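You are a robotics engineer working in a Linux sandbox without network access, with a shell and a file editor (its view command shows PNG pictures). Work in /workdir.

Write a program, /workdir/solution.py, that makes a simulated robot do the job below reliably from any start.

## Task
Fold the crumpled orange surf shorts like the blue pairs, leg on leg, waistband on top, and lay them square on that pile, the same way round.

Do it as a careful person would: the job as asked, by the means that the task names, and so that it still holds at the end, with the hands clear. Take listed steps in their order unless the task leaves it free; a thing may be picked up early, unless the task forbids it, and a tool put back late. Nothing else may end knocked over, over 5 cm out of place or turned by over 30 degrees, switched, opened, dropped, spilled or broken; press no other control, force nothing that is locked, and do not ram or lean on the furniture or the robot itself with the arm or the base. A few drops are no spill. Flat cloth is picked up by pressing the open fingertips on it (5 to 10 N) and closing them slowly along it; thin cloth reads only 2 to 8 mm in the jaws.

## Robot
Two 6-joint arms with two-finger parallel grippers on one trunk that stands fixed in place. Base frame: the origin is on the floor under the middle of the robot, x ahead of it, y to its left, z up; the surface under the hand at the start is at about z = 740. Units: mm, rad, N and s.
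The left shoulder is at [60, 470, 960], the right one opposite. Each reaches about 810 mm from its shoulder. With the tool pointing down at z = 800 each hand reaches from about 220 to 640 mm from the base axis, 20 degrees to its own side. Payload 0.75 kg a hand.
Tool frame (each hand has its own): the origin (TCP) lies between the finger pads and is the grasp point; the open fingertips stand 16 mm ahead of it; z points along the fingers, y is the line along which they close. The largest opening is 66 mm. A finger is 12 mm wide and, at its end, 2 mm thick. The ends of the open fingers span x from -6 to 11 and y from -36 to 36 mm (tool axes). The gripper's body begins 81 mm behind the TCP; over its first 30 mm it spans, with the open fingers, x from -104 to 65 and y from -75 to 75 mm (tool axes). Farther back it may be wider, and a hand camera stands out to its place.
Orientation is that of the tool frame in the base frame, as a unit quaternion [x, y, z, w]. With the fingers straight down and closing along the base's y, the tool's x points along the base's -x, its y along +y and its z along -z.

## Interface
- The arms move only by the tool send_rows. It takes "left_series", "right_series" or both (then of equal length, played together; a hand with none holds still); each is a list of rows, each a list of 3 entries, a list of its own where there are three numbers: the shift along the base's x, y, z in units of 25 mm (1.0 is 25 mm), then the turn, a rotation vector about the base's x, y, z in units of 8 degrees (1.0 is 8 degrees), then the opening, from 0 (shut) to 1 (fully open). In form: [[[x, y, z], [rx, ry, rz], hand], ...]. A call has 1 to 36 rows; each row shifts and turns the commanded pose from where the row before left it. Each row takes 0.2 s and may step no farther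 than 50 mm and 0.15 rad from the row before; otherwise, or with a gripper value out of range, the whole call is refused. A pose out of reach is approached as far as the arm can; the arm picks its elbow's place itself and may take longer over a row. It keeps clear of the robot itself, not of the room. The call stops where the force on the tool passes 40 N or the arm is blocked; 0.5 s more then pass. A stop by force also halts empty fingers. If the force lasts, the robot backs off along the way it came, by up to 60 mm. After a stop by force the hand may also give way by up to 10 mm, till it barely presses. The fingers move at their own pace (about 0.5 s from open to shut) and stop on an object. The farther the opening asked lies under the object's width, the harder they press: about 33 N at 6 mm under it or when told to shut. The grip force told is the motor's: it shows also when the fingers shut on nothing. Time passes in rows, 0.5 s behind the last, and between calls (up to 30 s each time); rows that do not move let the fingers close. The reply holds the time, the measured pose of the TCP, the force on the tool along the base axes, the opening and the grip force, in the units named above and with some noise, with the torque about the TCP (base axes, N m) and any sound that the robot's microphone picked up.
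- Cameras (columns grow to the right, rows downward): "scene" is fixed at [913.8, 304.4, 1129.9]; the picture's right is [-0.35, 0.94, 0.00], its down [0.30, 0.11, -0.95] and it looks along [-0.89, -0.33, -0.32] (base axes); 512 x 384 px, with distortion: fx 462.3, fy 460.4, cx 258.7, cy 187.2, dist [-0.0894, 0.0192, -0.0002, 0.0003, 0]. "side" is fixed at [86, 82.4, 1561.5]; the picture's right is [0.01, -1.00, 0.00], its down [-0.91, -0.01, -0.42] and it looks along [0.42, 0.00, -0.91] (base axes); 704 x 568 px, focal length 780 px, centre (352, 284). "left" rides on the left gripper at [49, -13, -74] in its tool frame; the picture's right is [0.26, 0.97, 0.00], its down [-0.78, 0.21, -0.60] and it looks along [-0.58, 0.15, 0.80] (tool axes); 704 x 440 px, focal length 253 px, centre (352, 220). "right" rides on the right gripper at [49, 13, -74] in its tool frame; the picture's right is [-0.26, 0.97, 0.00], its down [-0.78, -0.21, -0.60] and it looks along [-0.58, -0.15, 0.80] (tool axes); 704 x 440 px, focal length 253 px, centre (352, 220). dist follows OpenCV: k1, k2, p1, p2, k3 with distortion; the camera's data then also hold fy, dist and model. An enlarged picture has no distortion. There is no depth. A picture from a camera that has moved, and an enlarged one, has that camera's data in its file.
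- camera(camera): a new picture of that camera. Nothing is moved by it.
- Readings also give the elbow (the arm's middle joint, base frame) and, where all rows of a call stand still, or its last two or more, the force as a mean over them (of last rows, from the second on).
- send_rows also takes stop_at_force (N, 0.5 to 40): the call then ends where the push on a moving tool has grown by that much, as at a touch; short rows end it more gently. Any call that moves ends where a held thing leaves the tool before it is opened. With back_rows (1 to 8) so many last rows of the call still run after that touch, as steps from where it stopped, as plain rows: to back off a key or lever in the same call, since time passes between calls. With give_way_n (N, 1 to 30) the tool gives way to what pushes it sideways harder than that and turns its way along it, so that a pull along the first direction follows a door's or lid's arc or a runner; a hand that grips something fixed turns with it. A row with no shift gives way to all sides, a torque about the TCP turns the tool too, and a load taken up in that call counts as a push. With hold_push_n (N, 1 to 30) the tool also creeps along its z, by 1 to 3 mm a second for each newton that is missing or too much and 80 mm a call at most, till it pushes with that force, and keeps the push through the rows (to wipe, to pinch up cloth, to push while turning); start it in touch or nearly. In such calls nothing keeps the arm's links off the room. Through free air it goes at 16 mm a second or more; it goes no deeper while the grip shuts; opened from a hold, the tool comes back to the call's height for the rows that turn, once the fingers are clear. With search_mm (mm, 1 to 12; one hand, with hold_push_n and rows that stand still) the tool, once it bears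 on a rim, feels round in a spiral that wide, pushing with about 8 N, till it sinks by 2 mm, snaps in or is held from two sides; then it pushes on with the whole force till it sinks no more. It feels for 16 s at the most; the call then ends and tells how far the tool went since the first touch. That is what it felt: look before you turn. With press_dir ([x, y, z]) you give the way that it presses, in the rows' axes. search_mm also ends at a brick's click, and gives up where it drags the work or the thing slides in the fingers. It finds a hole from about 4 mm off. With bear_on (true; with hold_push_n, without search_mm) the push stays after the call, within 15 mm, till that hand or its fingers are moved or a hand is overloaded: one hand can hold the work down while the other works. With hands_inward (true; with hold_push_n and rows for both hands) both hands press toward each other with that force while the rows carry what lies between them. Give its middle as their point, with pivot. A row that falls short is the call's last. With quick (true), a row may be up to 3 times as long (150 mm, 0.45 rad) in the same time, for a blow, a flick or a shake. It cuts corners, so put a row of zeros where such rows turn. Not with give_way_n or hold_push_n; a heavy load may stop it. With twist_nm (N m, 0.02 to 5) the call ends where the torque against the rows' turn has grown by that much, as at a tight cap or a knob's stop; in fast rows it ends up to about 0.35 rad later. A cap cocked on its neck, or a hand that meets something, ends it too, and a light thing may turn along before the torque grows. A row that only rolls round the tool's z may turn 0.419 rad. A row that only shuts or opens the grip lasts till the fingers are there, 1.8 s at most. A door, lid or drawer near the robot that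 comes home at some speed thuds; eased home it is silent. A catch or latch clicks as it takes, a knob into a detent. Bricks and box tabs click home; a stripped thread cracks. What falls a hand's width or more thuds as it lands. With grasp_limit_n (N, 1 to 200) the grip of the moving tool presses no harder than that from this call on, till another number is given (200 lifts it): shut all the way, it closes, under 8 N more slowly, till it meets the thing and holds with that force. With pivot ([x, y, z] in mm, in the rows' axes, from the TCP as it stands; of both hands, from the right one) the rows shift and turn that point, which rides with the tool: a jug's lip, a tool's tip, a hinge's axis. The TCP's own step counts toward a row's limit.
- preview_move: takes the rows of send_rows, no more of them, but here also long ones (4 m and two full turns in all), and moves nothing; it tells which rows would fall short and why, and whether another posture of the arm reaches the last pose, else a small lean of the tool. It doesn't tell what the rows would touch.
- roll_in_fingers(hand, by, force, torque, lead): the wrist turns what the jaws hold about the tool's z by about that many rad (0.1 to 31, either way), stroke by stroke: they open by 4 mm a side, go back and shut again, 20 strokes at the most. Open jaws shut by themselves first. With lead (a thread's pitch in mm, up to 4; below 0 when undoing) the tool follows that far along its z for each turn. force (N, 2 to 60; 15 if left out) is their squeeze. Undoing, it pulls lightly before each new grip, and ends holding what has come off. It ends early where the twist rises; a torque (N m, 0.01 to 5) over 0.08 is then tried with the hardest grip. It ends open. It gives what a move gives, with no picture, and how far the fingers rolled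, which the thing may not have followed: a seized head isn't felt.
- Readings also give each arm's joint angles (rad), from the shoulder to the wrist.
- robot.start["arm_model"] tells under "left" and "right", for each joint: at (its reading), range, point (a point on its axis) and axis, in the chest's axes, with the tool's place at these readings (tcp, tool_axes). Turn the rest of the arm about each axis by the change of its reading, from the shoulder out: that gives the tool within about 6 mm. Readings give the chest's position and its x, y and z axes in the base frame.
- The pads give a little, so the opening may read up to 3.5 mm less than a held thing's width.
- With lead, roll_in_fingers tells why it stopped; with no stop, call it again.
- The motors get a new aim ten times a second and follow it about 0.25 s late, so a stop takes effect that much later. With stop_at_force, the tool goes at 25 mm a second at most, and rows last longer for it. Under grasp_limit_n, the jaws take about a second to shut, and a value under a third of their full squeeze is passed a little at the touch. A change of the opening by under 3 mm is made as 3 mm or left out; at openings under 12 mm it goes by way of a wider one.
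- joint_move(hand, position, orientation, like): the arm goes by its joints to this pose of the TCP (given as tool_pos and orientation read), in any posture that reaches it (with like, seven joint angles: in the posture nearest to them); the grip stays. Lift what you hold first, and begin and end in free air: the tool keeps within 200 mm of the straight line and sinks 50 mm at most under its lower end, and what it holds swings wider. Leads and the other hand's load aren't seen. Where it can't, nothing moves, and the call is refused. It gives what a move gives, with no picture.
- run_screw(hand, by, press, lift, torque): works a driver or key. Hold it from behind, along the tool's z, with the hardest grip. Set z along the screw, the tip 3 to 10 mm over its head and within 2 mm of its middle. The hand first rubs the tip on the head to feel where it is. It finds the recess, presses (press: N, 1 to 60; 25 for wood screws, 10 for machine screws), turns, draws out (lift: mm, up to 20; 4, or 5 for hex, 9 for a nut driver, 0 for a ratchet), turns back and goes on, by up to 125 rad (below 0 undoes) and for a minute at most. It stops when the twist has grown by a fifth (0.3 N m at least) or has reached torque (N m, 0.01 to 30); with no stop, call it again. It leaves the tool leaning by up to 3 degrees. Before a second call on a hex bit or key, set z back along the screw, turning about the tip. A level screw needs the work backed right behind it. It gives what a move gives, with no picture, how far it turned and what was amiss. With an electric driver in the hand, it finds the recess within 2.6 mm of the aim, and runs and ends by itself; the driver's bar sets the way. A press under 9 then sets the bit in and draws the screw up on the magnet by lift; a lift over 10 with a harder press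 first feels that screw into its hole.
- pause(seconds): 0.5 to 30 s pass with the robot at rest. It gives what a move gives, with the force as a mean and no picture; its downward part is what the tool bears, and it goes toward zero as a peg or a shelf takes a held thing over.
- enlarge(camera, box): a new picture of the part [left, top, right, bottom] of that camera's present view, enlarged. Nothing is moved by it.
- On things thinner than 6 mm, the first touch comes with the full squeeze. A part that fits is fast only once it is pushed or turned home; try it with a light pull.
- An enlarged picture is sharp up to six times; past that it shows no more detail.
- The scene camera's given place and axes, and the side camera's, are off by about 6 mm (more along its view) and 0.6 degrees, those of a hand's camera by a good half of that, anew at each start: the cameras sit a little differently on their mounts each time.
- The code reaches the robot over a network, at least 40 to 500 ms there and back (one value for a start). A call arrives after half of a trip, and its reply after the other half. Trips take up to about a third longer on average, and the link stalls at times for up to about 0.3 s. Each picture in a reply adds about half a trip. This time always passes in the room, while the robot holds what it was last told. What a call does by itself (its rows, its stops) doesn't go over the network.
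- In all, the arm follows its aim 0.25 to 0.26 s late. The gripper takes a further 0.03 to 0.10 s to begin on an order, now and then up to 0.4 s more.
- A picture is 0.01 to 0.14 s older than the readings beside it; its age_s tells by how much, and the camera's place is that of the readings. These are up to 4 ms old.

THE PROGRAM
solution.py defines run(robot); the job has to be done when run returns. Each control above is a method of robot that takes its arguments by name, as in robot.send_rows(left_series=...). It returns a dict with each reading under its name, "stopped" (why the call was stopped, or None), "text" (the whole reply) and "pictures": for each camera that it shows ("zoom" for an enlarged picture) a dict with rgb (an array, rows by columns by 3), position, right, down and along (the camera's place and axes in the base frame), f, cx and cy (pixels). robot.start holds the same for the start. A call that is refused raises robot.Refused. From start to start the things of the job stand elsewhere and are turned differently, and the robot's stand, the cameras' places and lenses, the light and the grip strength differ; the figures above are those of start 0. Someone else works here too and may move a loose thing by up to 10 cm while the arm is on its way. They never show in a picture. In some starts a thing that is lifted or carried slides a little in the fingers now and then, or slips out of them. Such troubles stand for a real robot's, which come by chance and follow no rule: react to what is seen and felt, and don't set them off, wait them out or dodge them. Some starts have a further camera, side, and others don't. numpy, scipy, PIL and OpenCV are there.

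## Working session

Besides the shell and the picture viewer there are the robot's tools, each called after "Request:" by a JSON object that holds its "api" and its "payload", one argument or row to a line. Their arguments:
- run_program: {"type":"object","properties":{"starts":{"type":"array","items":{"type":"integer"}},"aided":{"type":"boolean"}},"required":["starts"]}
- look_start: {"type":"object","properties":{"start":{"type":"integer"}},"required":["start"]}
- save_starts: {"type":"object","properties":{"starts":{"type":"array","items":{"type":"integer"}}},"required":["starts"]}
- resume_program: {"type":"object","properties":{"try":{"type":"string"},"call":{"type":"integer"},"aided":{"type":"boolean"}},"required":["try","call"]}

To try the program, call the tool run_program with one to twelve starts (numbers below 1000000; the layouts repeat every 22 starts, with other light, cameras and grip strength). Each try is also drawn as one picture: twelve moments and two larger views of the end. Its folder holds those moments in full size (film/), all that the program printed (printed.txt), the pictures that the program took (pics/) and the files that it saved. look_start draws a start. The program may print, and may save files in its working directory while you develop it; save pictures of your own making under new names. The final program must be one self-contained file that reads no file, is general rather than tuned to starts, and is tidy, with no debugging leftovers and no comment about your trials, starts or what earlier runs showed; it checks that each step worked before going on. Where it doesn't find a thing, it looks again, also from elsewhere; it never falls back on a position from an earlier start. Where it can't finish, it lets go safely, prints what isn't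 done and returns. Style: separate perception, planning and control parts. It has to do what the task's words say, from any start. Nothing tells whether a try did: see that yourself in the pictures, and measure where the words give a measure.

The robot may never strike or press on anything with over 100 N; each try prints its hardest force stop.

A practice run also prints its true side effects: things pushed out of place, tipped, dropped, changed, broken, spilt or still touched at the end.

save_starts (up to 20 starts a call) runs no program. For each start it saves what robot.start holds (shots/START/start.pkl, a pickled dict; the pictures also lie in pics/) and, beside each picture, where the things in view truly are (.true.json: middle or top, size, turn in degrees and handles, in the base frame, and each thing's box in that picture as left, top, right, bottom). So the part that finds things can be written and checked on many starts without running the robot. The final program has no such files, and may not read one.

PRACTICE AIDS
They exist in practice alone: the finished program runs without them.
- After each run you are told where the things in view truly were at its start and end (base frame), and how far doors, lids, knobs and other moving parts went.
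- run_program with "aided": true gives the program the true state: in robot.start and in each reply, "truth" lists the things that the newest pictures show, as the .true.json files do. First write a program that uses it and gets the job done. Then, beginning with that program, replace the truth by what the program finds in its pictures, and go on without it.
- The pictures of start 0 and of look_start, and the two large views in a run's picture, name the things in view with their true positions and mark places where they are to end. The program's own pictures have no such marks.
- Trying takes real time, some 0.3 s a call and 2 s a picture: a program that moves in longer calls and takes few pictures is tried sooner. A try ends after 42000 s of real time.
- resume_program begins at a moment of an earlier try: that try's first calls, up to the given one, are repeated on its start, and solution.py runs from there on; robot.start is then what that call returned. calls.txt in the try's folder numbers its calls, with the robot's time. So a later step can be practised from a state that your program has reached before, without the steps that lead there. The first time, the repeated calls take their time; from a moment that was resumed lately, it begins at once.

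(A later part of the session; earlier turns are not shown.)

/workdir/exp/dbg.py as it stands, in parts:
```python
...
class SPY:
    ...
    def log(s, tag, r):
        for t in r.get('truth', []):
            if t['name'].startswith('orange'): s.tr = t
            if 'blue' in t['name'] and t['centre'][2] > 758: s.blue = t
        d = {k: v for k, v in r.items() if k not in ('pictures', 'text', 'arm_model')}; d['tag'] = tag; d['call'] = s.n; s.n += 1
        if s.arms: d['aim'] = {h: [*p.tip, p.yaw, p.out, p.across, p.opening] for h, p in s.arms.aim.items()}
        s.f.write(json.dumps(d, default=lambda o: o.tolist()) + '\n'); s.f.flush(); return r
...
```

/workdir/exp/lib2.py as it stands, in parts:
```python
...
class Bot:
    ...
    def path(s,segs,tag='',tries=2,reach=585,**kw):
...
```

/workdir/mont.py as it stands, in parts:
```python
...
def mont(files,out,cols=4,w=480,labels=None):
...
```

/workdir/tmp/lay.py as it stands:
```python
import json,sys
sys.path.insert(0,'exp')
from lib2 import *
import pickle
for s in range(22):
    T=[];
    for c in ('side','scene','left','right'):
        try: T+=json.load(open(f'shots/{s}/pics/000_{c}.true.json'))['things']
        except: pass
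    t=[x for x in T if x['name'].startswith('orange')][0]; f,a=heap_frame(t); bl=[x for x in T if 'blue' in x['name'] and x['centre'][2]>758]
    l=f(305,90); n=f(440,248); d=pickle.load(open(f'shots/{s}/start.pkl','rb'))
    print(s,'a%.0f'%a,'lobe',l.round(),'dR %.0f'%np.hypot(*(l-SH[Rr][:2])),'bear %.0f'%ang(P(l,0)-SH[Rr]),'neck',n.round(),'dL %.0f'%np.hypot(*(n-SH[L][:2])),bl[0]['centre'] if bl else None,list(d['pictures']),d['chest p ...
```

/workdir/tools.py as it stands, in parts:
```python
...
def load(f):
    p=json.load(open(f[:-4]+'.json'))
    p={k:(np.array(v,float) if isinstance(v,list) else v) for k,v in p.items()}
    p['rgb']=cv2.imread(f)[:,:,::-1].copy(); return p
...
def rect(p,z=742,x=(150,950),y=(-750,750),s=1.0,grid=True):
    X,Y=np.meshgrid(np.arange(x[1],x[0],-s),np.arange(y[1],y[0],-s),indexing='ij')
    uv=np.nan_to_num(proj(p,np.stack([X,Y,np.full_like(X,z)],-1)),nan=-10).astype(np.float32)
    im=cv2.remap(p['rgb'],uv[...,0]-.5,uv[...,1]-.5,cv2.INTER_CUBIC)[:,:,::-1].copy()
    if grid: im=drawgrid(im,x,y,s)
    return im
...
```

```bash
cd /workdir && cat tools.py mont.py rs.py endv.py lg2.py dry4.py exp/lib2.py | head -250; ls runs; python tmp/lay.py
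```

```text
import numpy as np, cv2, json, glob, pickle
from mont import mont
np.set_printoptions(suppress=True,precision=1,linewidth=200)
def load(f):
    p=json.load(open(f[:-4]+'.json'))
    p={k:(np.array(v,float) if isinstance(v,list) else v) for k,v in p.items()}
    p['rgb']=cv2.imread(f)[:,:,::-1].copy(); return p
def proj(p,P):
    d=np.asarray(P,float)-p['position']; z=d@p['along']; z=np.where(z>1,z,np.nan); x=d@p['right']/z; y=d@p['down']/z
    if 'dist' in p:
        k=p['dist']; r=x*x+y*y; s=1+k[0]*r+k[1]*r*r; x,y=x*s,y*s
    return np.stack([p['cx']+p['f']*x,p['cy']+p.get('fy',p['f'])*y],-1)
def rect(p,z=742,x=(150,950),y=(-750,750),s=1.0,grid=True):
    X,Y=np.meshgrid(np.arange(x[1],x[0],-s),np.arange(y[1],y[0],-s),indexing='ij')
    uv=np.nan_to_num(proj(p,np.stack([X,Y,np.full_like(X,z)],-1)),nan=-10).astype(np.float32)
    im=cv2.remap(p['rgb'],uv[...,0]-.5,uv[...,1]-.5,cv2.INTER_CUBIC)[:,:,::-1].copy()
    if grid: im=drawgrid(im,x,y,s)
    return im
def drawgrid(im,x,y,s):
    for gx in range(int(np.ceil(x[0]/100))*100,x[1],100):
        for gy in range(int(np.ceil(y[0]/100))*100,y[1],100):
            cv2.drawMarker(im,(int((y[1]-gy)/s),int((x[1]-gx)/s)),(255,255,255),cv2.MARKER_CROSS,5)
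        cv2.putText(im,str(gx),(2,int((x[1]-gx)/s)+4),0,.4,(255,255,0),1)
    for gy in range(int(np.ceil(y[0]/100))*100,y[1],100): cv2.putText(im,str(gy),(int((y[1]-gy)/s)-12,im.shape[0]-4),0,.4,(255,255,0),1)
    return im
def ray(p,u,v):
    d=p['along']+p['right']*(u-p['cx'])/p['f']+p['down']*(v-p['cy'])/p.get('fy',p['f']); return d/np.linalg.norm(d)
def tri(*obs):
    A=np.zeros((3,3));b=np.zeros(3)
    for p,u,v in obs:
        d=ray(p,u,v); M=np.eye(3)-np.outer(d,d); A+=M; b+=M@p['position']
    x=np.linalg.solve(A,b); return x,[round(float(np.linalg.norm(np.cross(x-p['position'],ray(p,u,v)))),1) for p,u,v in obs]
import sys,cv2,numpy as np
def mont(files,out,cols=4,w=480,labels=None):
    ims=[]
    for i,f in enumerate(files):
        im=cv2.imread(f) if isinstance(f,str) else f
        if im is None: im=np.zeros((100,100,3),np.uint8)
        im=cv2.resize(im,(w,int(im.shape[0]*w/im.shape[1])),interpolation=cv2.INTER_AREA)
        lab=labels[i] if labels else (f if isinstance(f,str) else str(i))
        cv2.putText(im,str(lab)[-40:],(4,14),0,0.45,(0,0,0),3);cv2.putText(im,str(lab)[-40:],(4,14),0,0.45,(255,255,255),1)
        ims.append(im)
    h=max(i.shape[0] for i in ims)
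    rows=(len(ims)+cols-1)//cols
    o=np.zeros((rows*h,cols*w,3),np.uint8)
    for i,im in enumerate(ims): o[i//cols*h:i//cols*h+im.shape[0],i%cols*w:i%cols*w+w]=im
    cv2.imwrite(out,o)
if __name__=='__main__':
    mont(sys.argv[4:],sys.argv[1],int(sys.argv[2]),int(sys.argv[3]))
"""rs.py RUN cols start[:i,j]... : rectified side pictures with the true corners"""
import sys
from tools import *
run=sys.argv[1]; cols=int(sys.argv[2]); ims=[];labs=[]
x,y,sc=(180,720),(-330,480),1.7
for a in sys.argv[3:]:
    s,*sel=a.split(':'); R=f'runs/{run}_start{s}'; F=sorted(glob.glob(R+'/pics/*side.png'))[1:]
    T=[d for d in map(json.loads,open(R+'/log.jsonl')) if d['tag']=='cam side']
    for i in ([int(k) for k in sel[0].split(',')] if sel else range(len(F))):
        if i>=len(F): continue
        im=rect(load(F[i]),748,x,y,sc)
        for t in T[i].get('truth',[]):
            if t['name'].startswith('orange'):
                for nm,p in zip(['O0','O1','W2','W3','N'],t['own_corners']+[t['neck']]):
                    u=(int((y[1]-p[1])/sc),int((x[1]-p[0])/sc)); cv2.circle(im,u,3,(255,255,0),1); cv2.putText(im,nm,(u[0]+4,u[1]),0,.35,(255,255,0),1)
        ims.append(im); labs.append(s+' '+F[i][-12:-9])
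mont(ims,'tmp/m1.png',cols,ims[0].shape[1],labs)
"""endv.py RUN starts: last right-hand picture, rectified on the pile, and last scene picture"""
import sys
from tools import *
ims=[];labs=[]
for s in sys.argv[2:]:
    R=f'runs/{sys.argv[1]}_start{s}'
    f=sorted(glob.glob(R+'/pics/*right.png'))[-1]; ims.append(rect(load(f),780,(220,680),(-640,-40),1.27)); labs.append(s)
    f=sorted(glob.glob(R+'/film/*.png'))[-1]; ims.append(cv2.resize(cv2.imread(f)[:,53:-53],ims[-1].shape[1::-1])); labs.append(s)
mont(ims,'tmp/a2.png',4,ims[0].shape[1],labs)
"""lg2.py RUN start from to"""
import sys,json,numpy as np
from scipy.spatial.transform import Rotation as Rot
def tip(d,h): return np.array(d[h+'_tool_pos'])+16*Rot.from_quat(d[h+'_orientation']).as_matrix()[:,2]
I=lambda v:' '.join('%.0f'%x for x in v)
last=None
for l in open(f'runs/{sys.argv[1]}_start{sys.argv[2]}/log.jsonl'):
    d=json.loads(l); i=d['call']
    if not int(sys.argv[3])<=i<=int(sys.argv[4]): continue
    s=f"{i} {d['tag']} {d.get('time','')}"; show=False
    if 'left_tool_pos' in d and 'aim' in d:
        show=True
        for h in('left','right'): s+=f" | {I(tip(d,h))} aim {I(d['aim'][h][:6])} o{d[h+'_opening']} F {I(d[h+'_force'])}"
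    t=[x for x in d.get('truth',[]) if x['name'].startswith('orange')]
    if t and t[0]['own_corners']+[t[0]['neck']]!=last: t=t[0]; last=t['own_corners']+[t['neck']]; show=True; s+=' || '+', '.join(n+' '+I(p) for n,p in zip(['O0','O1','W2','W3','N'],last))+' top %.0f'%t['top_z']
    if show: print(s)
"""dry run of solution.py against a kinematic stub that draws flat outlines"""
import sys,pickle,json,numpy as np,os,importlib.util,cv2,time
from scipy.spatial.transform import Rotation as Rot
sys.path.insert(0,'/workdir/exp'); import lib2
AX=np.array([[0.2565,0.9666,0.0],[-0.775,0.2062,-0.5974],[-0.5776,0.1525,0.8021]])
HEAP=[(455,264,768),(442,266,765),(415,270,768),(385,222,750),(330,175,745),(355,140,745),(305,135,750),(290,103,752),(300,88,750),(290,72,752),(300,60,750),(385,-10,760),(470,0,750),(572,-22,745),(604,78,742),(500,200,750)]
PILE=[(-139,158),(139,158),(139,-27),(61,-60),(61,-158),(-139,-110)]
class Stub:
    class Refused(Exception): pass
    def __init__(s,i):
        s.start=pickle.load(open(f'/workdir/shots/{i}/start.pkl','rb')); T=s.start['truth']=[t for c in ('side','scene','right') for t in json.load(open(f'/workdir/shots/{i}/pics/000_{c}.true.json'))['things']]; s.s=dict(s.start); s.s.pop('arm_model')
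        s.t=[t for t in T if t['name'].startswith('orange')][0]; f,a=lib2.heap_frame(s.t); s.cloth=np.array([[*f(x,y),z] for x,y,z in HEAP])
        b=[t for t in T if 'blue' in t['name'] and t['centre'][2]>758] or [dict(name='blue',centre=[436,-410,764],yaw=-89)]; T+=b; s.pile=np.array([[x+b[0]['centre'][0],y+b[0]['centre'][1],768] for x,y in PILE]); s.k=0
        s.fing={h:(np.asarray(s.start['pictures'][h]['rgb']).max(2)<70)&(np.arange(440)[:,None]>135) for h in('left','right')}; s.n=0
    def send_rows(s,**k):
        s.s=dict(s.s); n=0; s.n+=1; was=s.s['left_opening']
        for h in('left','right'):
            J=[]
            for r in k.get(h+'_series',[]):
                m=3 if k.get('quick') else 1
                assert np.linalg.norm(r[0])*25<=50*m and np.radians(np.linalg.norm(r[1])*8)<=.15*m and 0<=r[2]<=1
                p=np.array(s.s[h+'_tool_pos'])+np.array(r[0])*25; s.s[h+'_tool_pos']=p.tolist(); R=Rot.from_rotvec(np.radians(r[1])*8)*Rot.from_quat(s.s[h+'_orientation'])
                s.s[h+'_orientation']=R.as_quat().tolist(); s.s[h+'_opening']=max(5,r[2]*66); w,j=lib2.joints(h,p,R.as_matrix()); J.append([w,*j])
            n=max(n,len(J)); J=np.array(J)
            if len(J) and (J[:,0].max()>598.5 or np.abs(np.diff(J[:,1],prepend=J[0,1])).max()>(45 if k.get('quick') else 25) or J[:,2].max()>120 or np.abs(J[:,3]).max()>165): print('\n  PLAN',s.n,h,'reach %.0f'%J[:,0].max(),'q4',J[:,1].round(),'q5',J[:,2].min().round(),J[:,2].max().round(),'q6',J[:,3].min().round(),J[:,3].max().round())
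        assert n<=36
        if was<6 and s.s['left_opening']>6:
            s.k+=1; x,y,_=s.s['left_tool_pos']
            if y>100 and s.k==1: y-=5; s.cloth=np.array([(x-28,y,750),(x+160,y,750),(x+240,y-200,750),(x+245,y-440,750),(x-28,y-430,750)]); s.t=dict(s.t,own_corners=[[0,0,0]]*4,neck=[x,y,750])
            else: s.cloth=s.pile*[1,1,0]+[-15,20,782]
        s.s['time']=round(s.s['time']+n*.2+.7,1); return s.s
    def enlarge(s,**k): return {}
    def camera(s,camera):
        s.s['time']+=.3
        if camera not in('left','right'): return dict(truth=[s.t])
        R=Rot.from_quat(s.s[camera+'_orientation']).as_matrix(); m=np.array([1,1 if camera=='left' else -1,1]); A=AX*m*np.array([[m[1]],[1],[1]])@R.T; c=np.array(s.s[camera+'_tool_pos'])+R@(np.array([48.8,-12.8,-73.6])*m)
        im=np.full((440,704,3),(165,125,85),np.uint8)
        for V,col in((s.pile,(40,80,170)),(s.cloth,(200,85,40))):
            X=np.concatenate([np.linspace(a,b,30) for a,b in zip(V,np.roll(V,-1,0))]); d=(X-c)@A.T; u=d[:,:2]/np.maximum(d[:,2:],5)*252.9+[351.5,219.5]; cv2.fillPoly(im,[np.round(u).astype(np.int32)],col)
        im[s.fing[camera]]=30
        if os.environ.get('SAVE'): cv2.imwrite(f'dry_{s.n}_{camera}.png',im[:,:,::-1])
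        return dict(truth=[s.t],pictures={camera:dict(rgb=im,position=c,right=A[0],down=A[1],along=A[2],f=252.9,cx=352,cy=220)})
sp=importlib.util.spec_from_file_location('sol','/workdir/solution.py'); m=importlib.util.module_from_spec(sp); sys.modules['sol']=m; sp.loader.exec_module(m)
os.chdir('/workdir/tmp')
for i in sys.argv[1:]:
    print('\n== start',i); t=time.process_time(); m.run(Stub(int(i))); print('cpu %.1f'%(time.process_time()-t))
import numpy as np, cv2, time, json, re
from collections import namedtuple
from scipy.spatial.transform import Rotation as Rot
np.set_printoptions(suppress=True,precision=1,linewidth=200)
DOWN=np.diag([-1.,1,-1]); TIP=16; WR=199.7+TIP; TABLE=740
SH={'left':np.array([60,470,960.]),'right':np.array([60,-470,960.])}
L,Rr='left','right'
def rz(d): return Rot.from_euler('z',d,degrees=True).as_matrix()
def hd(d): return np.array([np.cos(np.radians(d)),np.sin(np.radians(d)),0])
def ang(v): return float(np.degrees(np.arctan2(v[1],v[0])))
def wrap(a,c=0): return (a-c+180)%360-180+c
def P(xy,z): return np.array([xy[0],xy[1],z],float)
def U(v): v=np.asarray(v,float); return v/np.linalg.norm(v)
def pose(p,yaw,lean=0,side=0,g=np.nan):
    """fingertip place, yaw, lean away from the shoulder, lean across, opening"""
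    return np.array([*p,yaw,lean,side,g],float)
def tiltm(h,q):
    b=ang(q[:3]-SH[h]); return Rot.from_rotvec(np.radians(q[4]*hd(b-90)+q[5]*hd(b))).as_matrix()
def rot(h,q): return tiltm(h,q)@rz(q[3])@DOWN
def stretch(h,p,lean,side):
    """how far the arm is stretched (605 is its end), shoulder stop included"""
    d=p-SH[h]; t=np.radians(np.hypot(lean,side)); k=np.radians(1)*np.sinc(t/np.pi)*WR
    r=np.hypot(np.hypot(d[0],d[1])-k*lean,k*side); z=d[2]+WR*np.cos(t)
    return np.maximum(np.hypot(r,z),np.where(z<60,np.hypot(r-302.3,z-46.8)+296,0))
def wrist(h,q): return stretch(h,q[:3],q[4],q[5])
def within(h,q,reach=580):
    if wrist(h,q)<=reach: return q
    q=q.copy(); l=np.arange(q[4],125,.25); w=stretch(h,q[:3],l,q[5])
    q[4]=l[np.argmax(w<=max(reach,w.min()+2))]; return q
def level(h,p,yaw,reach=584,turn=True,least=0):
    """closing axis level; the yaw gives way where the reach asks for it"""
    b=ang(np.asarray(p)-SH[h]); k=wrap(2*(yaw-b))/2
    for dy in np.linspace(0,k,12):
        y=yaw-dy; c,s=np.cos(np.radians(y-b)),np.sin(np.radians(y-b)); sg=1 if c>0 else -1
        for lean in range(least,53,2):
            q=pose(p,y,sg*lean*c,sg*lean*s)
            if wrist(h,q)<=reach: return q
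    return q
def joints(h,p,R):
    w=np.asarray(p)-199.7*R[:,2]-SH[h]; psi=np.arctan2(w[1],w[0]); r=np.hypot(w[0],w[1]); d=min(np.linalg.norm(w),605.8)
    el=np.arctan2(w[2],r)-np.arccos((d*d+300**2-305.9**2)/(2*d*300))
    f=np.array([np.cos(psi)*np.cos(el),np.sin(psi)*np.cos(el),np.sin(el)]); y=np.array([-np.sin(psi),np.cos(psi),0]); u=np.cross(f,y)
    z=R[:,2]; q5=np.arccos(np.clip(f@z,-1,1)); q4=np.arctan2(z@y,-z@u)
    if abs(q4)>2.6: q4-=np.pi*np.sign(q4); q5=-q5
    a=np.cos(q4)*y+np.sin(q4)*u
    q6=np.arctan2(-np.cross(a,R[:,1])@z,a@R[:,1])
    return np.linalg.norm(w),np.degrees([q4,q5,q6])
class Bot:
    def __init__(s,robot):
        s.r=robot; s.last=robot.start; s.q={}; s.f=open('log.jsonl','w'); s.tr=None; s.blue=None; s.quiet=True
        for h in SH: s.sync(h,1.0 if s.last[h+'_opening']>30 else 0.0)
        s.log('start',s.last)
    def sync(s,h,g):
        R=Rot.from_quat(s.last[h+'_orientation']).as_matrix(); z=R[:,2]; p=np.array(s.last[h+'_tool_pos'])+TIP*z
        b=ang(p-SH[h]); t=np.degrees(np.arccos(np.clip(-z[2],-1,1)))*hd(ang(z)); q=pose(p,0,t@hd(b),t@hd(b+90),g)
        q[3]=wrap(ang(-(tiltm(h,q).T@R)[:,0]),b); s.q[h]=q
    def tip(s,h): return np.array(s.last[h+'_tool_pos'])+TIP*Rot.from_quat(s.last[h+'_orientation']).as_matrix()[:,2]
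    def log(s,tag,r):
        t=[x for x in r.get('truth',[]) if x['name'].startswith('orange')]
        if t: s.tr=t[0]
        t=[x for x in r.get('truth',[]) if 'blue' in x['name'] and x['centre'][2]>758]
        if t: s.blue=t[0]
        d={k:v for k,v in r.items() if k not in('pictures','text','arm_model')}; d['tag']=tag; d['wall']=time.time(); d['aim']=dict(s.q)
        s.f.write(json.dumps(d,default=lambda o:o.tolist())+'\n'); s.f.flush()
    def cam(s,*cs):
        for c in cs: r=s.r.camera(camera=c); s.log('cam '+c,r)
        return r['pictures'][c]
    def plan(s,segs,reach,m=1):
        hands=sorted({h for _,T in segs for h in T}) or [L]; cur={h:s.q[h] for h in hands}; out=[]
        for k,(n,T) in enumerate(segs):
            end={h:np.where(np.isnan(T[h]),cur[h],T[h]) if h in T else cur[h] for h in hands}
            end={h:within(h,q,reach) if h in T else q for h,q in end.items()}
            rr={h:max(reach,wrist(h,cur[h])+.01) for h in hands}
            n=max(n,*[int(np.ceil(np.linalg.norm(end[h][:3]-cur[h][:3])/48/m)) for h in hands],*[int(np.ceil(abs(end[h][3]-cur[h][3])/8.3/m)) for h in hands])
            while True:
                st=[cur]+[{h:within(h,cur[h]+(end[h]-cur[h])*i/n,rr[h]) for h in hands} for i in range(1,n+1)]
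                w=max(max(np.linalg.norm(a)/49.5,np.linalg.norm(c)/.149) for i in range(n) for h in hands for a,c in [s.step(h,st[i][h],st[i+1][h])])
                if w<=m: break
                n=max(n+1,int(n*w/m))
            out+=[(k,x) for x in st[1:]]; cur=st[-1]
        return out
    def step(s,h,a,b):
        A,B=rot(h,a),rot(h,b); return b[:3]-a[:3]-TIP*(B[:,2]-A[:,2]),Rot.from_matrix(B@A.T).as_rotvec()
    def path(s,segs,tag='',tries=2,reach=585,**kw):
        steps=s.plan(segs,reach,2 if kw.get('quick') else 1); hands=list(steps[0][1])
        for h in hands:
            J=[joints(h,st[h][:3]-TIP*rot(h,st[h])[:,2],rot(h,st[h])) for _,st in steps]; q=np.array([j[1] for j in J]); w=max(wrist(h,st[h]) for _,st in steps)
            if w>598 or np.abs(np.diff(q[:,0],prepend=q[0,0])).max()>(45 if kw.get('quick') else 25) or q[:,1].max()>120 or np.abs(q[:,2]).max()>168: print('  PLAN',tag,h,'reach %.0f'%w,'q4',q[:,0].min().round(),q[:,0].max().round(),'q5',q[:,1].min().round(),q[:,1].max().round(),'q6',q[:,2].min().round(),q[:,2].max().round())
        for k in range(0,len(steps),36):
            rows={h:[] for h in hands}
            for _,st in steps[k:k+36]:
                for h in hands:
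                    a,c=s.step(h,s.q[h],st[h]); rows[h].append([(a/25).tolist(),(np.degrees(c)/8).tolist(),float(np.clip(st[h][6],0,1))]); s.q[h]=st[h]
            t0=s.last['time']
            s.last=s.r.send_rows(**{h+'_series':v for h,v in rows.items()},**kw); s.log(tag,s.last)
            odd=[f'{a}: {b}' for a,b in s.last.items() if a.startswith('stopped in') or 'out of reach' in a]
            if odd or not s.quiet: print(f"!{tag} t={s.last['time']}",*[o[:5]+o[o.find('('):][:60] for o in odd],end='; ')
            if odd or s.last['stopped']:
                m=re.search(r'row (\d+)',' '.join(odd)+str(s.last['stopped'])); i=min(k+int(m.group(1))-1,len(steps)-1) if m else k
                for h in hands: s.sync(h,steps[i][1][h][6])
                j=steps[i][0]; benign='left the tool' in str(s.last['stopped'])
                if not benign: j+=1
                if tries and j<len(segs) and (benign or not s.last['stopped']): return s.path(segs[j:],tag+'+',tries-1,reach,**kw)
                return False
        return True
    def pinch(s,T,tag='pinch',z=732,above=845,shut=4,op=1,look=False):
        """T: hand -> (xy, yaw[, z])"""
        Q={h:level(h,P(t[0],t[2] if len(t)>2 else z),t[1]) for h,t in T.items()}
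        at=lambda dz,g=op:{h:np.r_[q[:2],q[2]+dz,q[3:6],g] for h,q in Q.items()}
        up={h:np.r_[q[:3]+[0,0,40]-rot(h,q)[:,2]*(above-q[2]-40),q[3:6],op] for h,q in Q.items()}
        a=[(1,up),(2,at(40))]
        if look: s.path(a,tag+'0',reach=594); s.cam(*T); a=[]
        s.path(a+[(2,at(12)),(2,at(0))]+[(1,at(2*(i%2==0),op*(1-(i+1)/shut))) for i in range(shut)]+[(1,at(2*(shut%2==0),0)),(1,at(6,0))],tag,reach=594)
002_start1
004_start0
005_start0
006_start0
006_start16
006_start21
006_start7
007_start0
007_start11
007_start12
007_start13
007_start14
007_start15
007_start16
007_start17
007_start19
007_start21
007_start3
007_start7
008_start0
008_start11
008_start12
008_start13
008_start14
008_start15
008_start16
008_start17
008_start19
008_start21
008_start3
008_start7
009_start0
009_start11
009_start12
009_start13
009_start14
009_start15
009_start16
009_start17
009_start19
009_start21
009_start3
009_start7
010_start0
010_start11
010_start12
010_start13
010_start14
010_start15
010_start16
010_start17
010_start19
010_start21
010_start3
010_start7
011_start0
011_start11
011_start12
011_start13
011_start14
011_start15
011_start16
011_start17
011_start19
011_start21
011_start3
011_start7
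012_start7
013_start0
013_start12
013_start13
013_start14
013_start16
013_start19
013_start2
013_start20
013_start21
013_start4
013_start7
013_start9
014_start0
014_start11
014_start12
014_start13
014_start15
014_start16
014_start19
014_start2
014_start20
014_start3
014_start5
014_start7
015_start0
015_start11
015_start12
015_start13
015_start14
015_start15
015_start16
015_start2
015_start3
015_start4
015_start5
015_start7
016_start0
017_start0
017_start10
017_start11
017_start12
017_start15
017_start16
017_start18
017_start3
017_start5
017_start6
017_start7
017_start8
0 a0 lobe [305.  90.] dR 611 bear 66 neck [440. 248.] dL 440 [436.0, -410.0, 764.0] ['scene', 'right', 'left', 'side'] [0.2, 0.1, 960.0]
1 a-18 lobe [329.  86.] dR 618 bear 64 neck [505. 196.] dL 523 None ['scene', 'right', 'left', 'side'] [-0.2, -0.1, 960.0]
2 a-26 lobe [326. 148.] dR 673 bear 67 neck [516. 231.] dL 515 [436.0, -410.0, 764.0] ['scene', 'right', 'left', 'side'] [0.1, 0.2, 959.9]
3 a-16 lobe [332.  73.] dR 608 bear 63 neck [506. 188.] dL 528 [436.0, -360.0, 764.0] ['scene', 'right', 'left', 'side'] [0.0, -0.1, 959.9]
4 a-28 lobe [376.  96.] dR 648 bear 61 neck [569. 173.] dL 589 [436.0, -410.0, 764.0] ['scene', 'right', 'left', 'side'] [-0.0, -0.1, 960.1]
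5 a-6 lobe [340. -12.] dR 537 bear 59 neck [491. 131.] dL 549 [436.0, -410.0, 764.0] ['scene', 'right', 'left', 'side'] [-0.1, -0.1, 960.2]
6 a0 lobe [309.   6.] dR 537 bear 62 neck [444. 164.] dL 491 None ['scene', 'right', 'left', 'side'] [0.2, -0.2, 960.2]
7 a-2 lobe [349. -10.] dR 543 bear 58 neck [489. 143.] dL 540 [436.0, -410.0, 764.0] ['scene', 'right', 'left', 'side'] [0.1, 0.0, 960.1]
8 a-14 lobe [309.  96.] dR 619 bear 66 neck [479. 216.] dL 490 [436.0, -410.0, 764.0] ['scene', 'right', 'left', 'side'] [0.1, 0.1, 960.0]
9 a6 lobe [344. 112.] dR 648 bear 64 neck [461. 284.] dL 442 [436.0, -310.0, 764.0] ['scene', 'right', 'left', 'side'] [0.1, -0.0, 960.1]
10 a-13 lobe [322.  23.] dR 558 bear 62 neck [488. 147.] dL 536 None ['scene', 'right', 'left', 'side'] [-0.1, 0.1, 960.1]
11 a-18 lobe [327.  76.] dR 608 bear 64 neck [505. 183.] dL 529 [436.0, -410.0, 764.0] ['scene', 'right', 'left', 'side'] [0.1, -0.1, 960.1]
12 a-9 lobe [349.  -6.] dR 547 bear 58 neck [508. 128.] dL 564 [436.0, -410.0, 764.0] ['scene', 'right', 'left', 'side'] [-0.1, 0.2, 960.1]
13 a-23 lobe [358. 160.] dR 697 bear 65 neck [545. 251.] dL 532 [486.0, -360.0, 764.0] ['scene', 'right', 'left', 'side'] [-0.2, 0.0, 959.9]
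14 a-18 lobe [307. 145.] dR 663 bear 68 neck [484. 254.] dL 476 None ['scene', 'right', 'left', 'side'] [-0.0, -0.1, 960.0]
15 a-5 lobe [325.  51.] dR 585 bear 63 neck [473. 197.] dL 496 [436.0, -410.0, 764.0] ['scene', 'right', 'left', 'side'] [0.1, 0.1, 960.0]
16 a7 lobe [322.  45.] dR 578 bear 63 neck [437. 218.] dL 454 [436.0, -410.0, 764.0] ['scene', 'right', 'left', 'side'] [0.0, 0.1, 959.8]
17 a-7 lobe [296. 111.] dR 627 bear 68 neck [449. 252.] dL 446 [436.0, -310.0, 764.0] ['scene', 'right', 'left', 'side'] [-0.1, -0.2, 959.9]
18 a-12 lobe [335.  20.] dR 562 bear 61 neck [500. 146.] dL 546 [436.0, -410.0, 764.0] ['scene', 'right', 'left', 'side'] [0.0, -0.0, 960.0]
19 a4 lobe [317. 157.] dR 678 bear 68 neck [440. 324.] dL 407 [436.0, -310.0, 764.0] ['scene', 'right', 'left', 'side'] [0.2, 0.0, 959.8]
20 a-19 lobe [310. 221.] dR 735 bear 70 neck [489. 327.] dL 452 [436.0, -310.0, 764.0] ['scene', 'right', 'left', 'side'] [-0.0, 0.1, 959.8]
21 a-24 lobe [343. 107.] dR 642 bear 64 neck [530. 197.] dL 543 [436.0, -360.0, 764.0] ['scene', 'right', 'left', 'side'] [-0.1, -0.1, 960.1]
```

View /workdir/start0/pics/000_side.png

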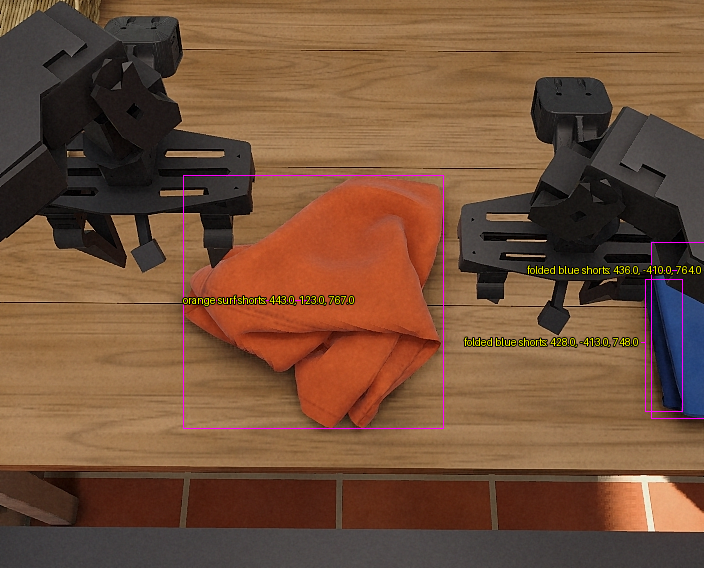

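```bash
cd /workdir && python endv.py 017 5 6 10 18 && cp tmp/a2.png tmp/a3.png && python rs.py 017 4 5 6 10 18 && cat runs/017_start5/printed.txt; cat runs/017_start6/printed.txt; cat runs/017_start10/printed.txt; cat runs/017_start18/printed.txt; ls runs/017_start5 runs/017_start5/pics
```

```text
variant 2; pile err -4 12 , 0 5 cam 3; heap turn err -0 wide -0 5 , 2 9 close -2 9 , -5 3 lean 0 -0; touch 740 trail 5 -2 1 | d 20 (2 2 -1) 4.1 shut 36.0 [4.1, 4.6]; held 43.3 [4.1, 3.8]; dO 14 dW 17; top err 10 CH 300 563 -8; CH 295.0 575.0; shut 55.2 [7.8, 4.9]; !51 t=61.1 left hand out of reach,  row 24 (row 24: the arm can't take that pose from this posture; short by 8.; hang 61.1 [4.1, 3.5]; !53 t=62.3 left hand out of reach,  row 1 (row 1: the arm can't take that pose from this posture; short by 19.0; !54 t=65.0 left hand out of reach,  row 1 (row 1: joint 6 at its end (1 is at the shoulder); short by 11.0 mm a; c [ 332. -246.]; !56 t=70.3 left hand out of reach,  row 3 (row 3: the arm can't take that pose from this posture; short by 6.0 ; !58 t=73.9 left hand out of reach,  row 1 (row 1: the arm can't take that pose from this posture; short by 33.0; 
seen -8 215 -50 273 | O0 61 184, O1 183 181, W2 244 85, W3 237 86, N 166 -67 box -56 44, 0 265, 244 85, 166 -67 top 834 t 73.9; variant 8; pile err -12 10 , 1 10 cam 5; heap turn err 2 wide 1 14 , 10 15 close -8 13 , -4 -4 lean 0 -0; touch 740 trail 6 -3 -0 | d 20 (1 0 -1) 1.8 | d 30 (2 1 -1) 3.5 shut 48.7 [3.5, 4.5]; held 56.2 [3.1, 3.5]; dO 20 dW 39; top err 12 CH 284 551 6; CH 275.0 574.0; shut 70.2 [7.7, 7.7]; !60 t=76.0 left hand out of reach,  row 24 (row 24: the arm can't take that pose from this posture; short by 12; hang 76.0 [3.5, 5.6]; !62 t=80.4 left hand out of reach,  row 13 (row 13: the arm can't take that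 pose from this posture; short by 24; !63 t=83.3 stopped in row 2 (right  the held thing left the tool; the commanded pose is now the measured one; c [ 324. -249.]; 
seen -7 279 -72 252 | O0 169 198, O1 232 154, W2 268 55, W3 258 100, N 197 -74 box -2 -20, 25 245, 239 154, 199 -74 top 826 t 88.3; variant 9; pile err 6 0 , 5 -6 cam 2; heap turn err -1 wide -5 2 , -4 8 close -1 8 , 4 -4 lean 0 -0; touch 745 trail 3 -1 1 | d 20 (-0 2 -0) 3.0 | d 30 (-0 4 -4) 4.2 shut 46.3 [3.6, 6.8]; held 53.8 [3.6, 5.2]; dO 16 dW 17; top err 7 CH 284 547 -1; CH 286.0 537.0; shut 68.5 [3.6, 7.8]; !54 t=74.2 left hand out of reach,  row 24 (row 24: the arm can't take that pose from this posture; short by 16; hang 74.2 [3.6, 6.8]; !56 t=75.7 left hand out of reach,  row 1 (row 1: the arm can't take that pose from this posture; short by 19.0; !57 t=76.8 left hand out of reach,  row 1 (row 1: the arm can't take that pose from this posture; short by 28.0; c [ 343. -242.]; !59 t=83.9 left hand out of reach,  row 3 (row 3: the arm can't take that pose from this posture; short by 15.0; !60 t=85.2 left hand out of reach,  row 1 (row 1: the arm can't take that pose from this posture; short by 38.0; 
seen -37 282 -59 267 | O0 112 212, O1 170 146, W2 260 89, W3 267 95, N 200 -68 box -34 30, 6 261, 269 94, 200 -68 top 835 t 87.6; variant 10; pile err -10 12 , 2 10 cam 5; heap turn err 1 wide -2 12 , 7 14 close -8 12 , -4 -1 lean 0 -0; touch 734 trail 4 -2 2 | d 20 (0 1 -0) 0.0 | d 30 (0 2 -3) 1.6 | d 40 (-1 2 -3) 3.1 shut 56.8 [3.1, 4.3]; held 64.1 [3.5, 3.9]; dO 13 dW 33; top err 5 CH 286 551 -1; CH 276.0 562.0; shut 77.8 [7.0, 4.7]; !65 t=83.5 left hand out of reach,  row 23 (row 23: the arm can't take that pose from this posture; short by 13; hang 83.5 [4.3, 4.3]; !67 t=85.1 left hand out of reach,  row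 1 (row 1: the arm can't take that pose from this posture; short by 15.0; !68 t=86.7 left hand out of reach,  row 1 (row 1: the arm can't take that pose from this posture; short by 30.0; !69 t=90.5 stopped in row 7 (right  the arm was blocked; the commanded pose is now the measured one; c [ 336. -236.]; 
seen -31 293 -101 264 | O0 121 192, O1 210 165, W2 250 40, W3 260 28, N 167 -114 box -37 -9, 50 259, 263 29, 167 -114 top 821 t 95.8; runs/017_start5:
calls.txt
film
film.png
log.jsonl
pics
printed.txt
solution.py

runs/017_start5/pics:
000_left.json
000_left.png
000_right.json
000_right.png
000_scene.json
000_scene.png
000_side.json
000_side.png
002_left.json
002_left.png
003_right.json
003_right.png
005_right.json
005_right.png
008_right.json
008_right.png
010_right.json
010_right.png
012_right.json
012_right.png
014_right.json
014_right.png
017_right.json
017_right.png
019_left.json
019_left.png
021_left.json
021_left.png
024_left.json
024_left.png
026_left.json
026_left.png
028_left.json
028_left.png
031_right.json
031_right.png
033_right.json
033_right.png
038_left.json
038_left.png
040_left.json
040_left.png
043_left.json
043_left.png
049_left.json
049_left.png
050_side.json
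050_side.png
053_left.json
053_left.png
054_right.json
054_right.png
056_left.json
056_left.png
057_right.json
057_right.png
062_scene.json
062_scene.png
071_right.json
071_right.png
```

View /workdir/tmp/a3.png

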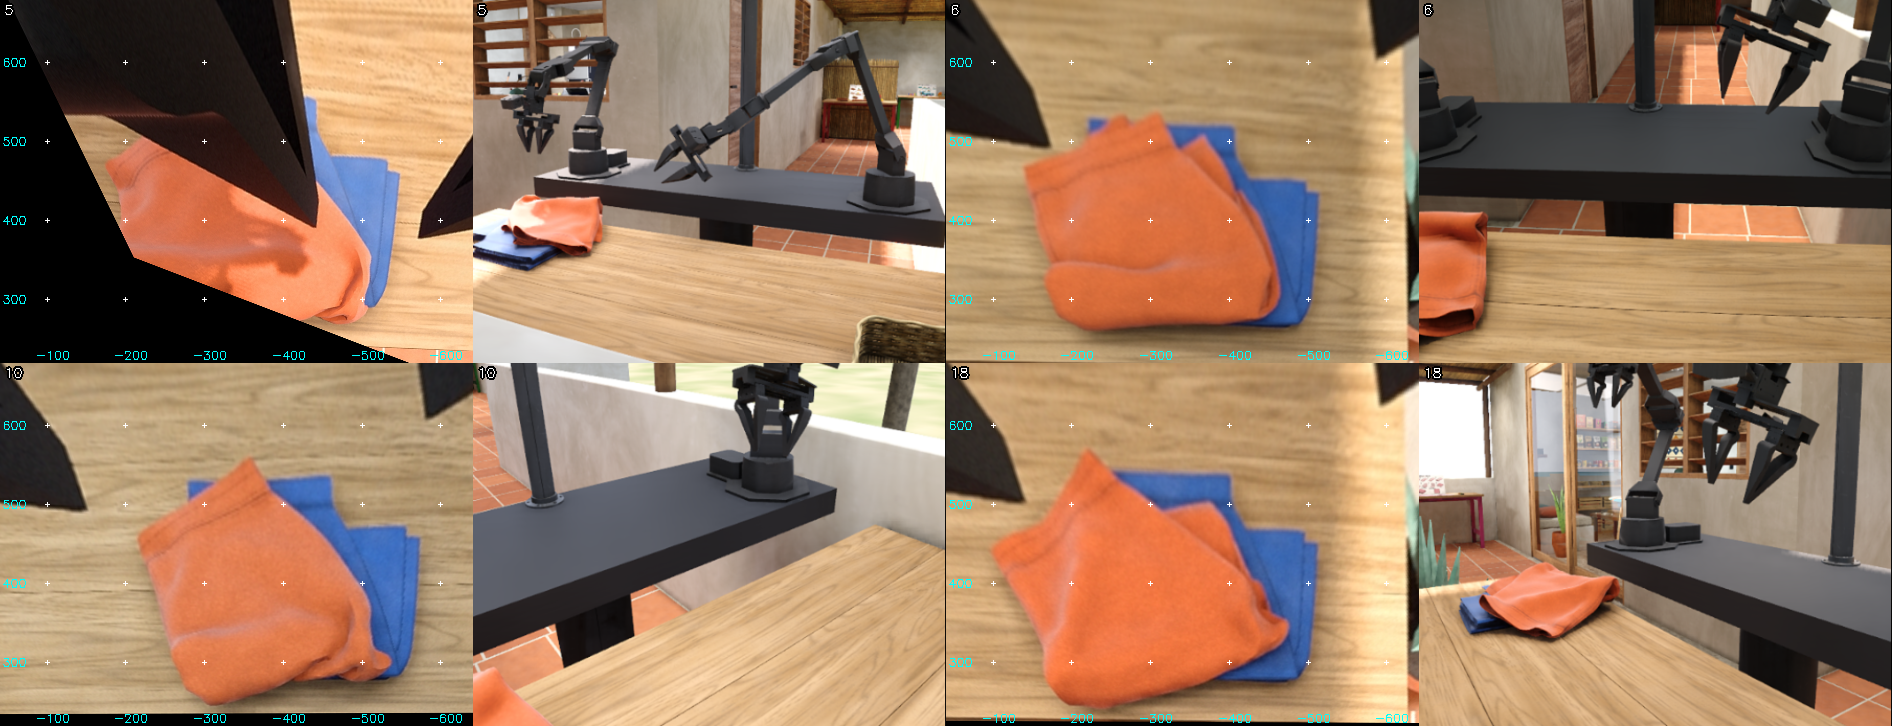

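View /workdir/tmp/m1.png

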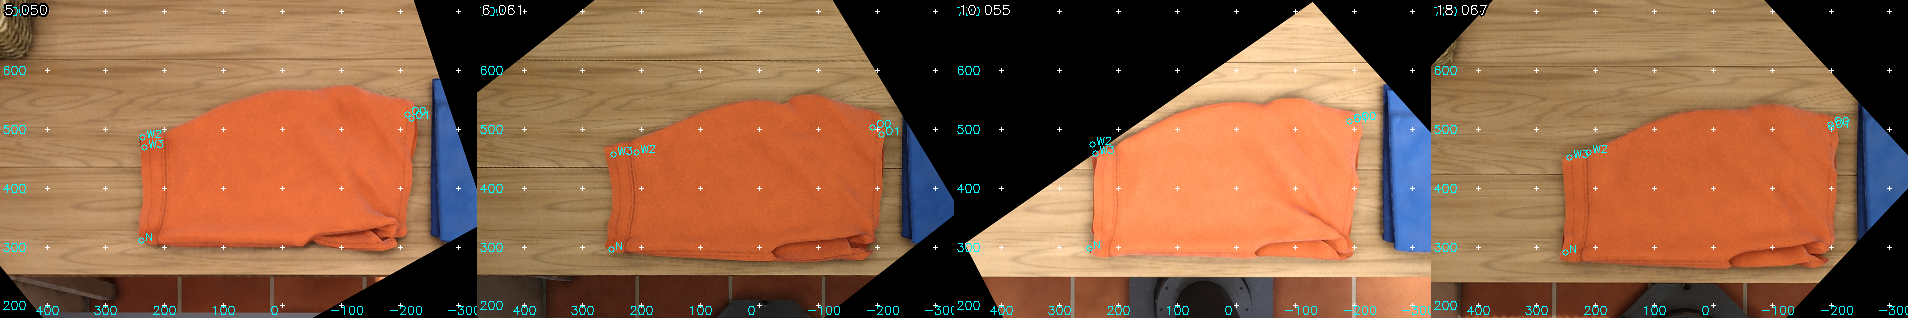

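```bash
cd /workdir && for s in 0 3 7 11 12 13 14 15 16 17 19 21; do echo -n "$s: "; tail -n 2 runs/011_start$s/printed.txt | cut -c1-330 | tail -n 1; done; python - <<'E'
import json
for l in open('/workdir/runs/017_start6/log.jsonl'):
    d=json.loads(l)
    if d.get('truth'): last=d['truth']
print(json.dumps(last)[:1500])
E
python - <<'E'
import sys; sys.path.insert(0,'/workdir')
from tools import *
import os; os.chdir('/workdir')
ims=[];labs=[]
for s in (0,3,7,12,15,16,17,19):
    R=f'runs/011_start{s}'
    f=sorted(glob.glob(R+'/pics/*right.png'))[-1]; ims.append(rect(load(f),780,(220,680),(-640,-40),1.5)); labs.append(s)
mont(ims,'tmp/a2.png',4,ims[0].shape[1],labs)
E
```

```text
0: variant 0; shut 6.4 [6.1, 4.8]; [3.7, 3.8]; dO 28 dW 10; fold [296.   3.] [572.   3.]; shut 25.6 [7.7, 8.2]; th 26 c [ 303.1 -256.4]; [3.4, 5.4]; !rel t=38.8 left (row 1: joint 2 at its end (1 is at the shoulder); short by ; END 43.4
3: variant 3; shut 6.0 [7.6, 4.5]; [7.3, 4.2]; dO 46 dW 13; fold [288.   1.] [552.   1.]; shut 24.0 [7.3, 7.3]; th 21 c [ 299. -225.]; [3.9, 3.9]; !rel t=36.1 left (row 1: the arm is stretched; short by 0.0 mm and 0.052 rad); END 39.3
7: variant 4; shut 6.5 [7.3, 4.4]; [4.0, 4.1]; dO 31 dW 8; fold [286. -17.] [554. -17.]; shut 26.2 [8.2, 6.9]; th 26 c [ 303.1 -256.4]; [3.3, 4.4]; END 40.8
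11: !shut++ t=25.1 right(row 1: joint 2 at its end (1 is at the shoulder); short by ; shut 25.1 [6.1, 7.2]; th 26 c [ 303.1 -256.4]; [3.8, 3.8]; !lay t=35.3 left (row 15: joint 2 at its end (1 is at the shoulder); short by; END 39.1
12: shut 29.6 [3.5, 8.5]; th 26 c [ 303.1 -256.4]; [3.2, 2.1]; !lay t=40.1 left (row 15: joint 2 at its end (1 is at the shoulder); short by; !lay+ t=41.7 left (row 4: joint 2 at its end (1 is at the shoulder); short by ; END 45.9
13: END 44.2
14: !shut++ t=27.1 right(row 1: joint 2 at its end (1 is at the shoulder); short by ; shut 27.1 [3.4, 7.6]; th 26 c [ 303.1 -256.4]; [1.7, 3.1]; !lay t=37.1 left (row 14: joint 2 at its end (1 is at the shoulder); short by; END 41.2
15: variant 7; shut 5.7 [6.2, 4.2]; [6.0, 3.8]; dO 26 dW 2; fold [276.  -7.] [554.  -7.]; shut 23.2 [5.6, 6.2]; th 26 c [ 303.1 -256.4]; [3.6, 4.4]; END 37.4
16: variant 9; shut 5.6 [6.6, 5.0]; [2.9, 5.0]; dO 31 dW 10; fold [302. -19.] [538. -19.]; shut 22.6 [2.5, 8.5]; th 26 c [ 303.1 -256.4]; [2.5, 3.8]; END 36.8
17: variant 1; shut 7.9 [2.8, 4.0]; [2.8, 2.8]; dO 29 dW 16; fold [342.  41.] [568.  41.]; shut 28.8 [5.3, 5.3]; th 14 c [ 307. -168.]; !carry t=34.4 left (row 23: the arm is stretched; short by 16.0 mm and 0.122 ra; [4.3, 3.7]; END 46.1
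19: END 36.0
21: ValueError: zero-size array to reduction operation minimum which has no identity
[{"name": "orange surf shorts", "centre": [401.0, -327.0, 783.0], "corners": [[292.0, -234.0, 799.0], [324.0, -498.0, 784.0], [536.0, -404.0, 786.0], [492.0, -176.0, 758.0]], "top_z": 826.0, "own_corners": [[467.0, -449.0, 785.0], [529.0, -404.0, 777.0], [563.0, -304.0, 778.0], [554.0, -349.0, 789.0]], "lies_open": 0.28, "neck": [490.0, -177.0, 777.0]}]
```

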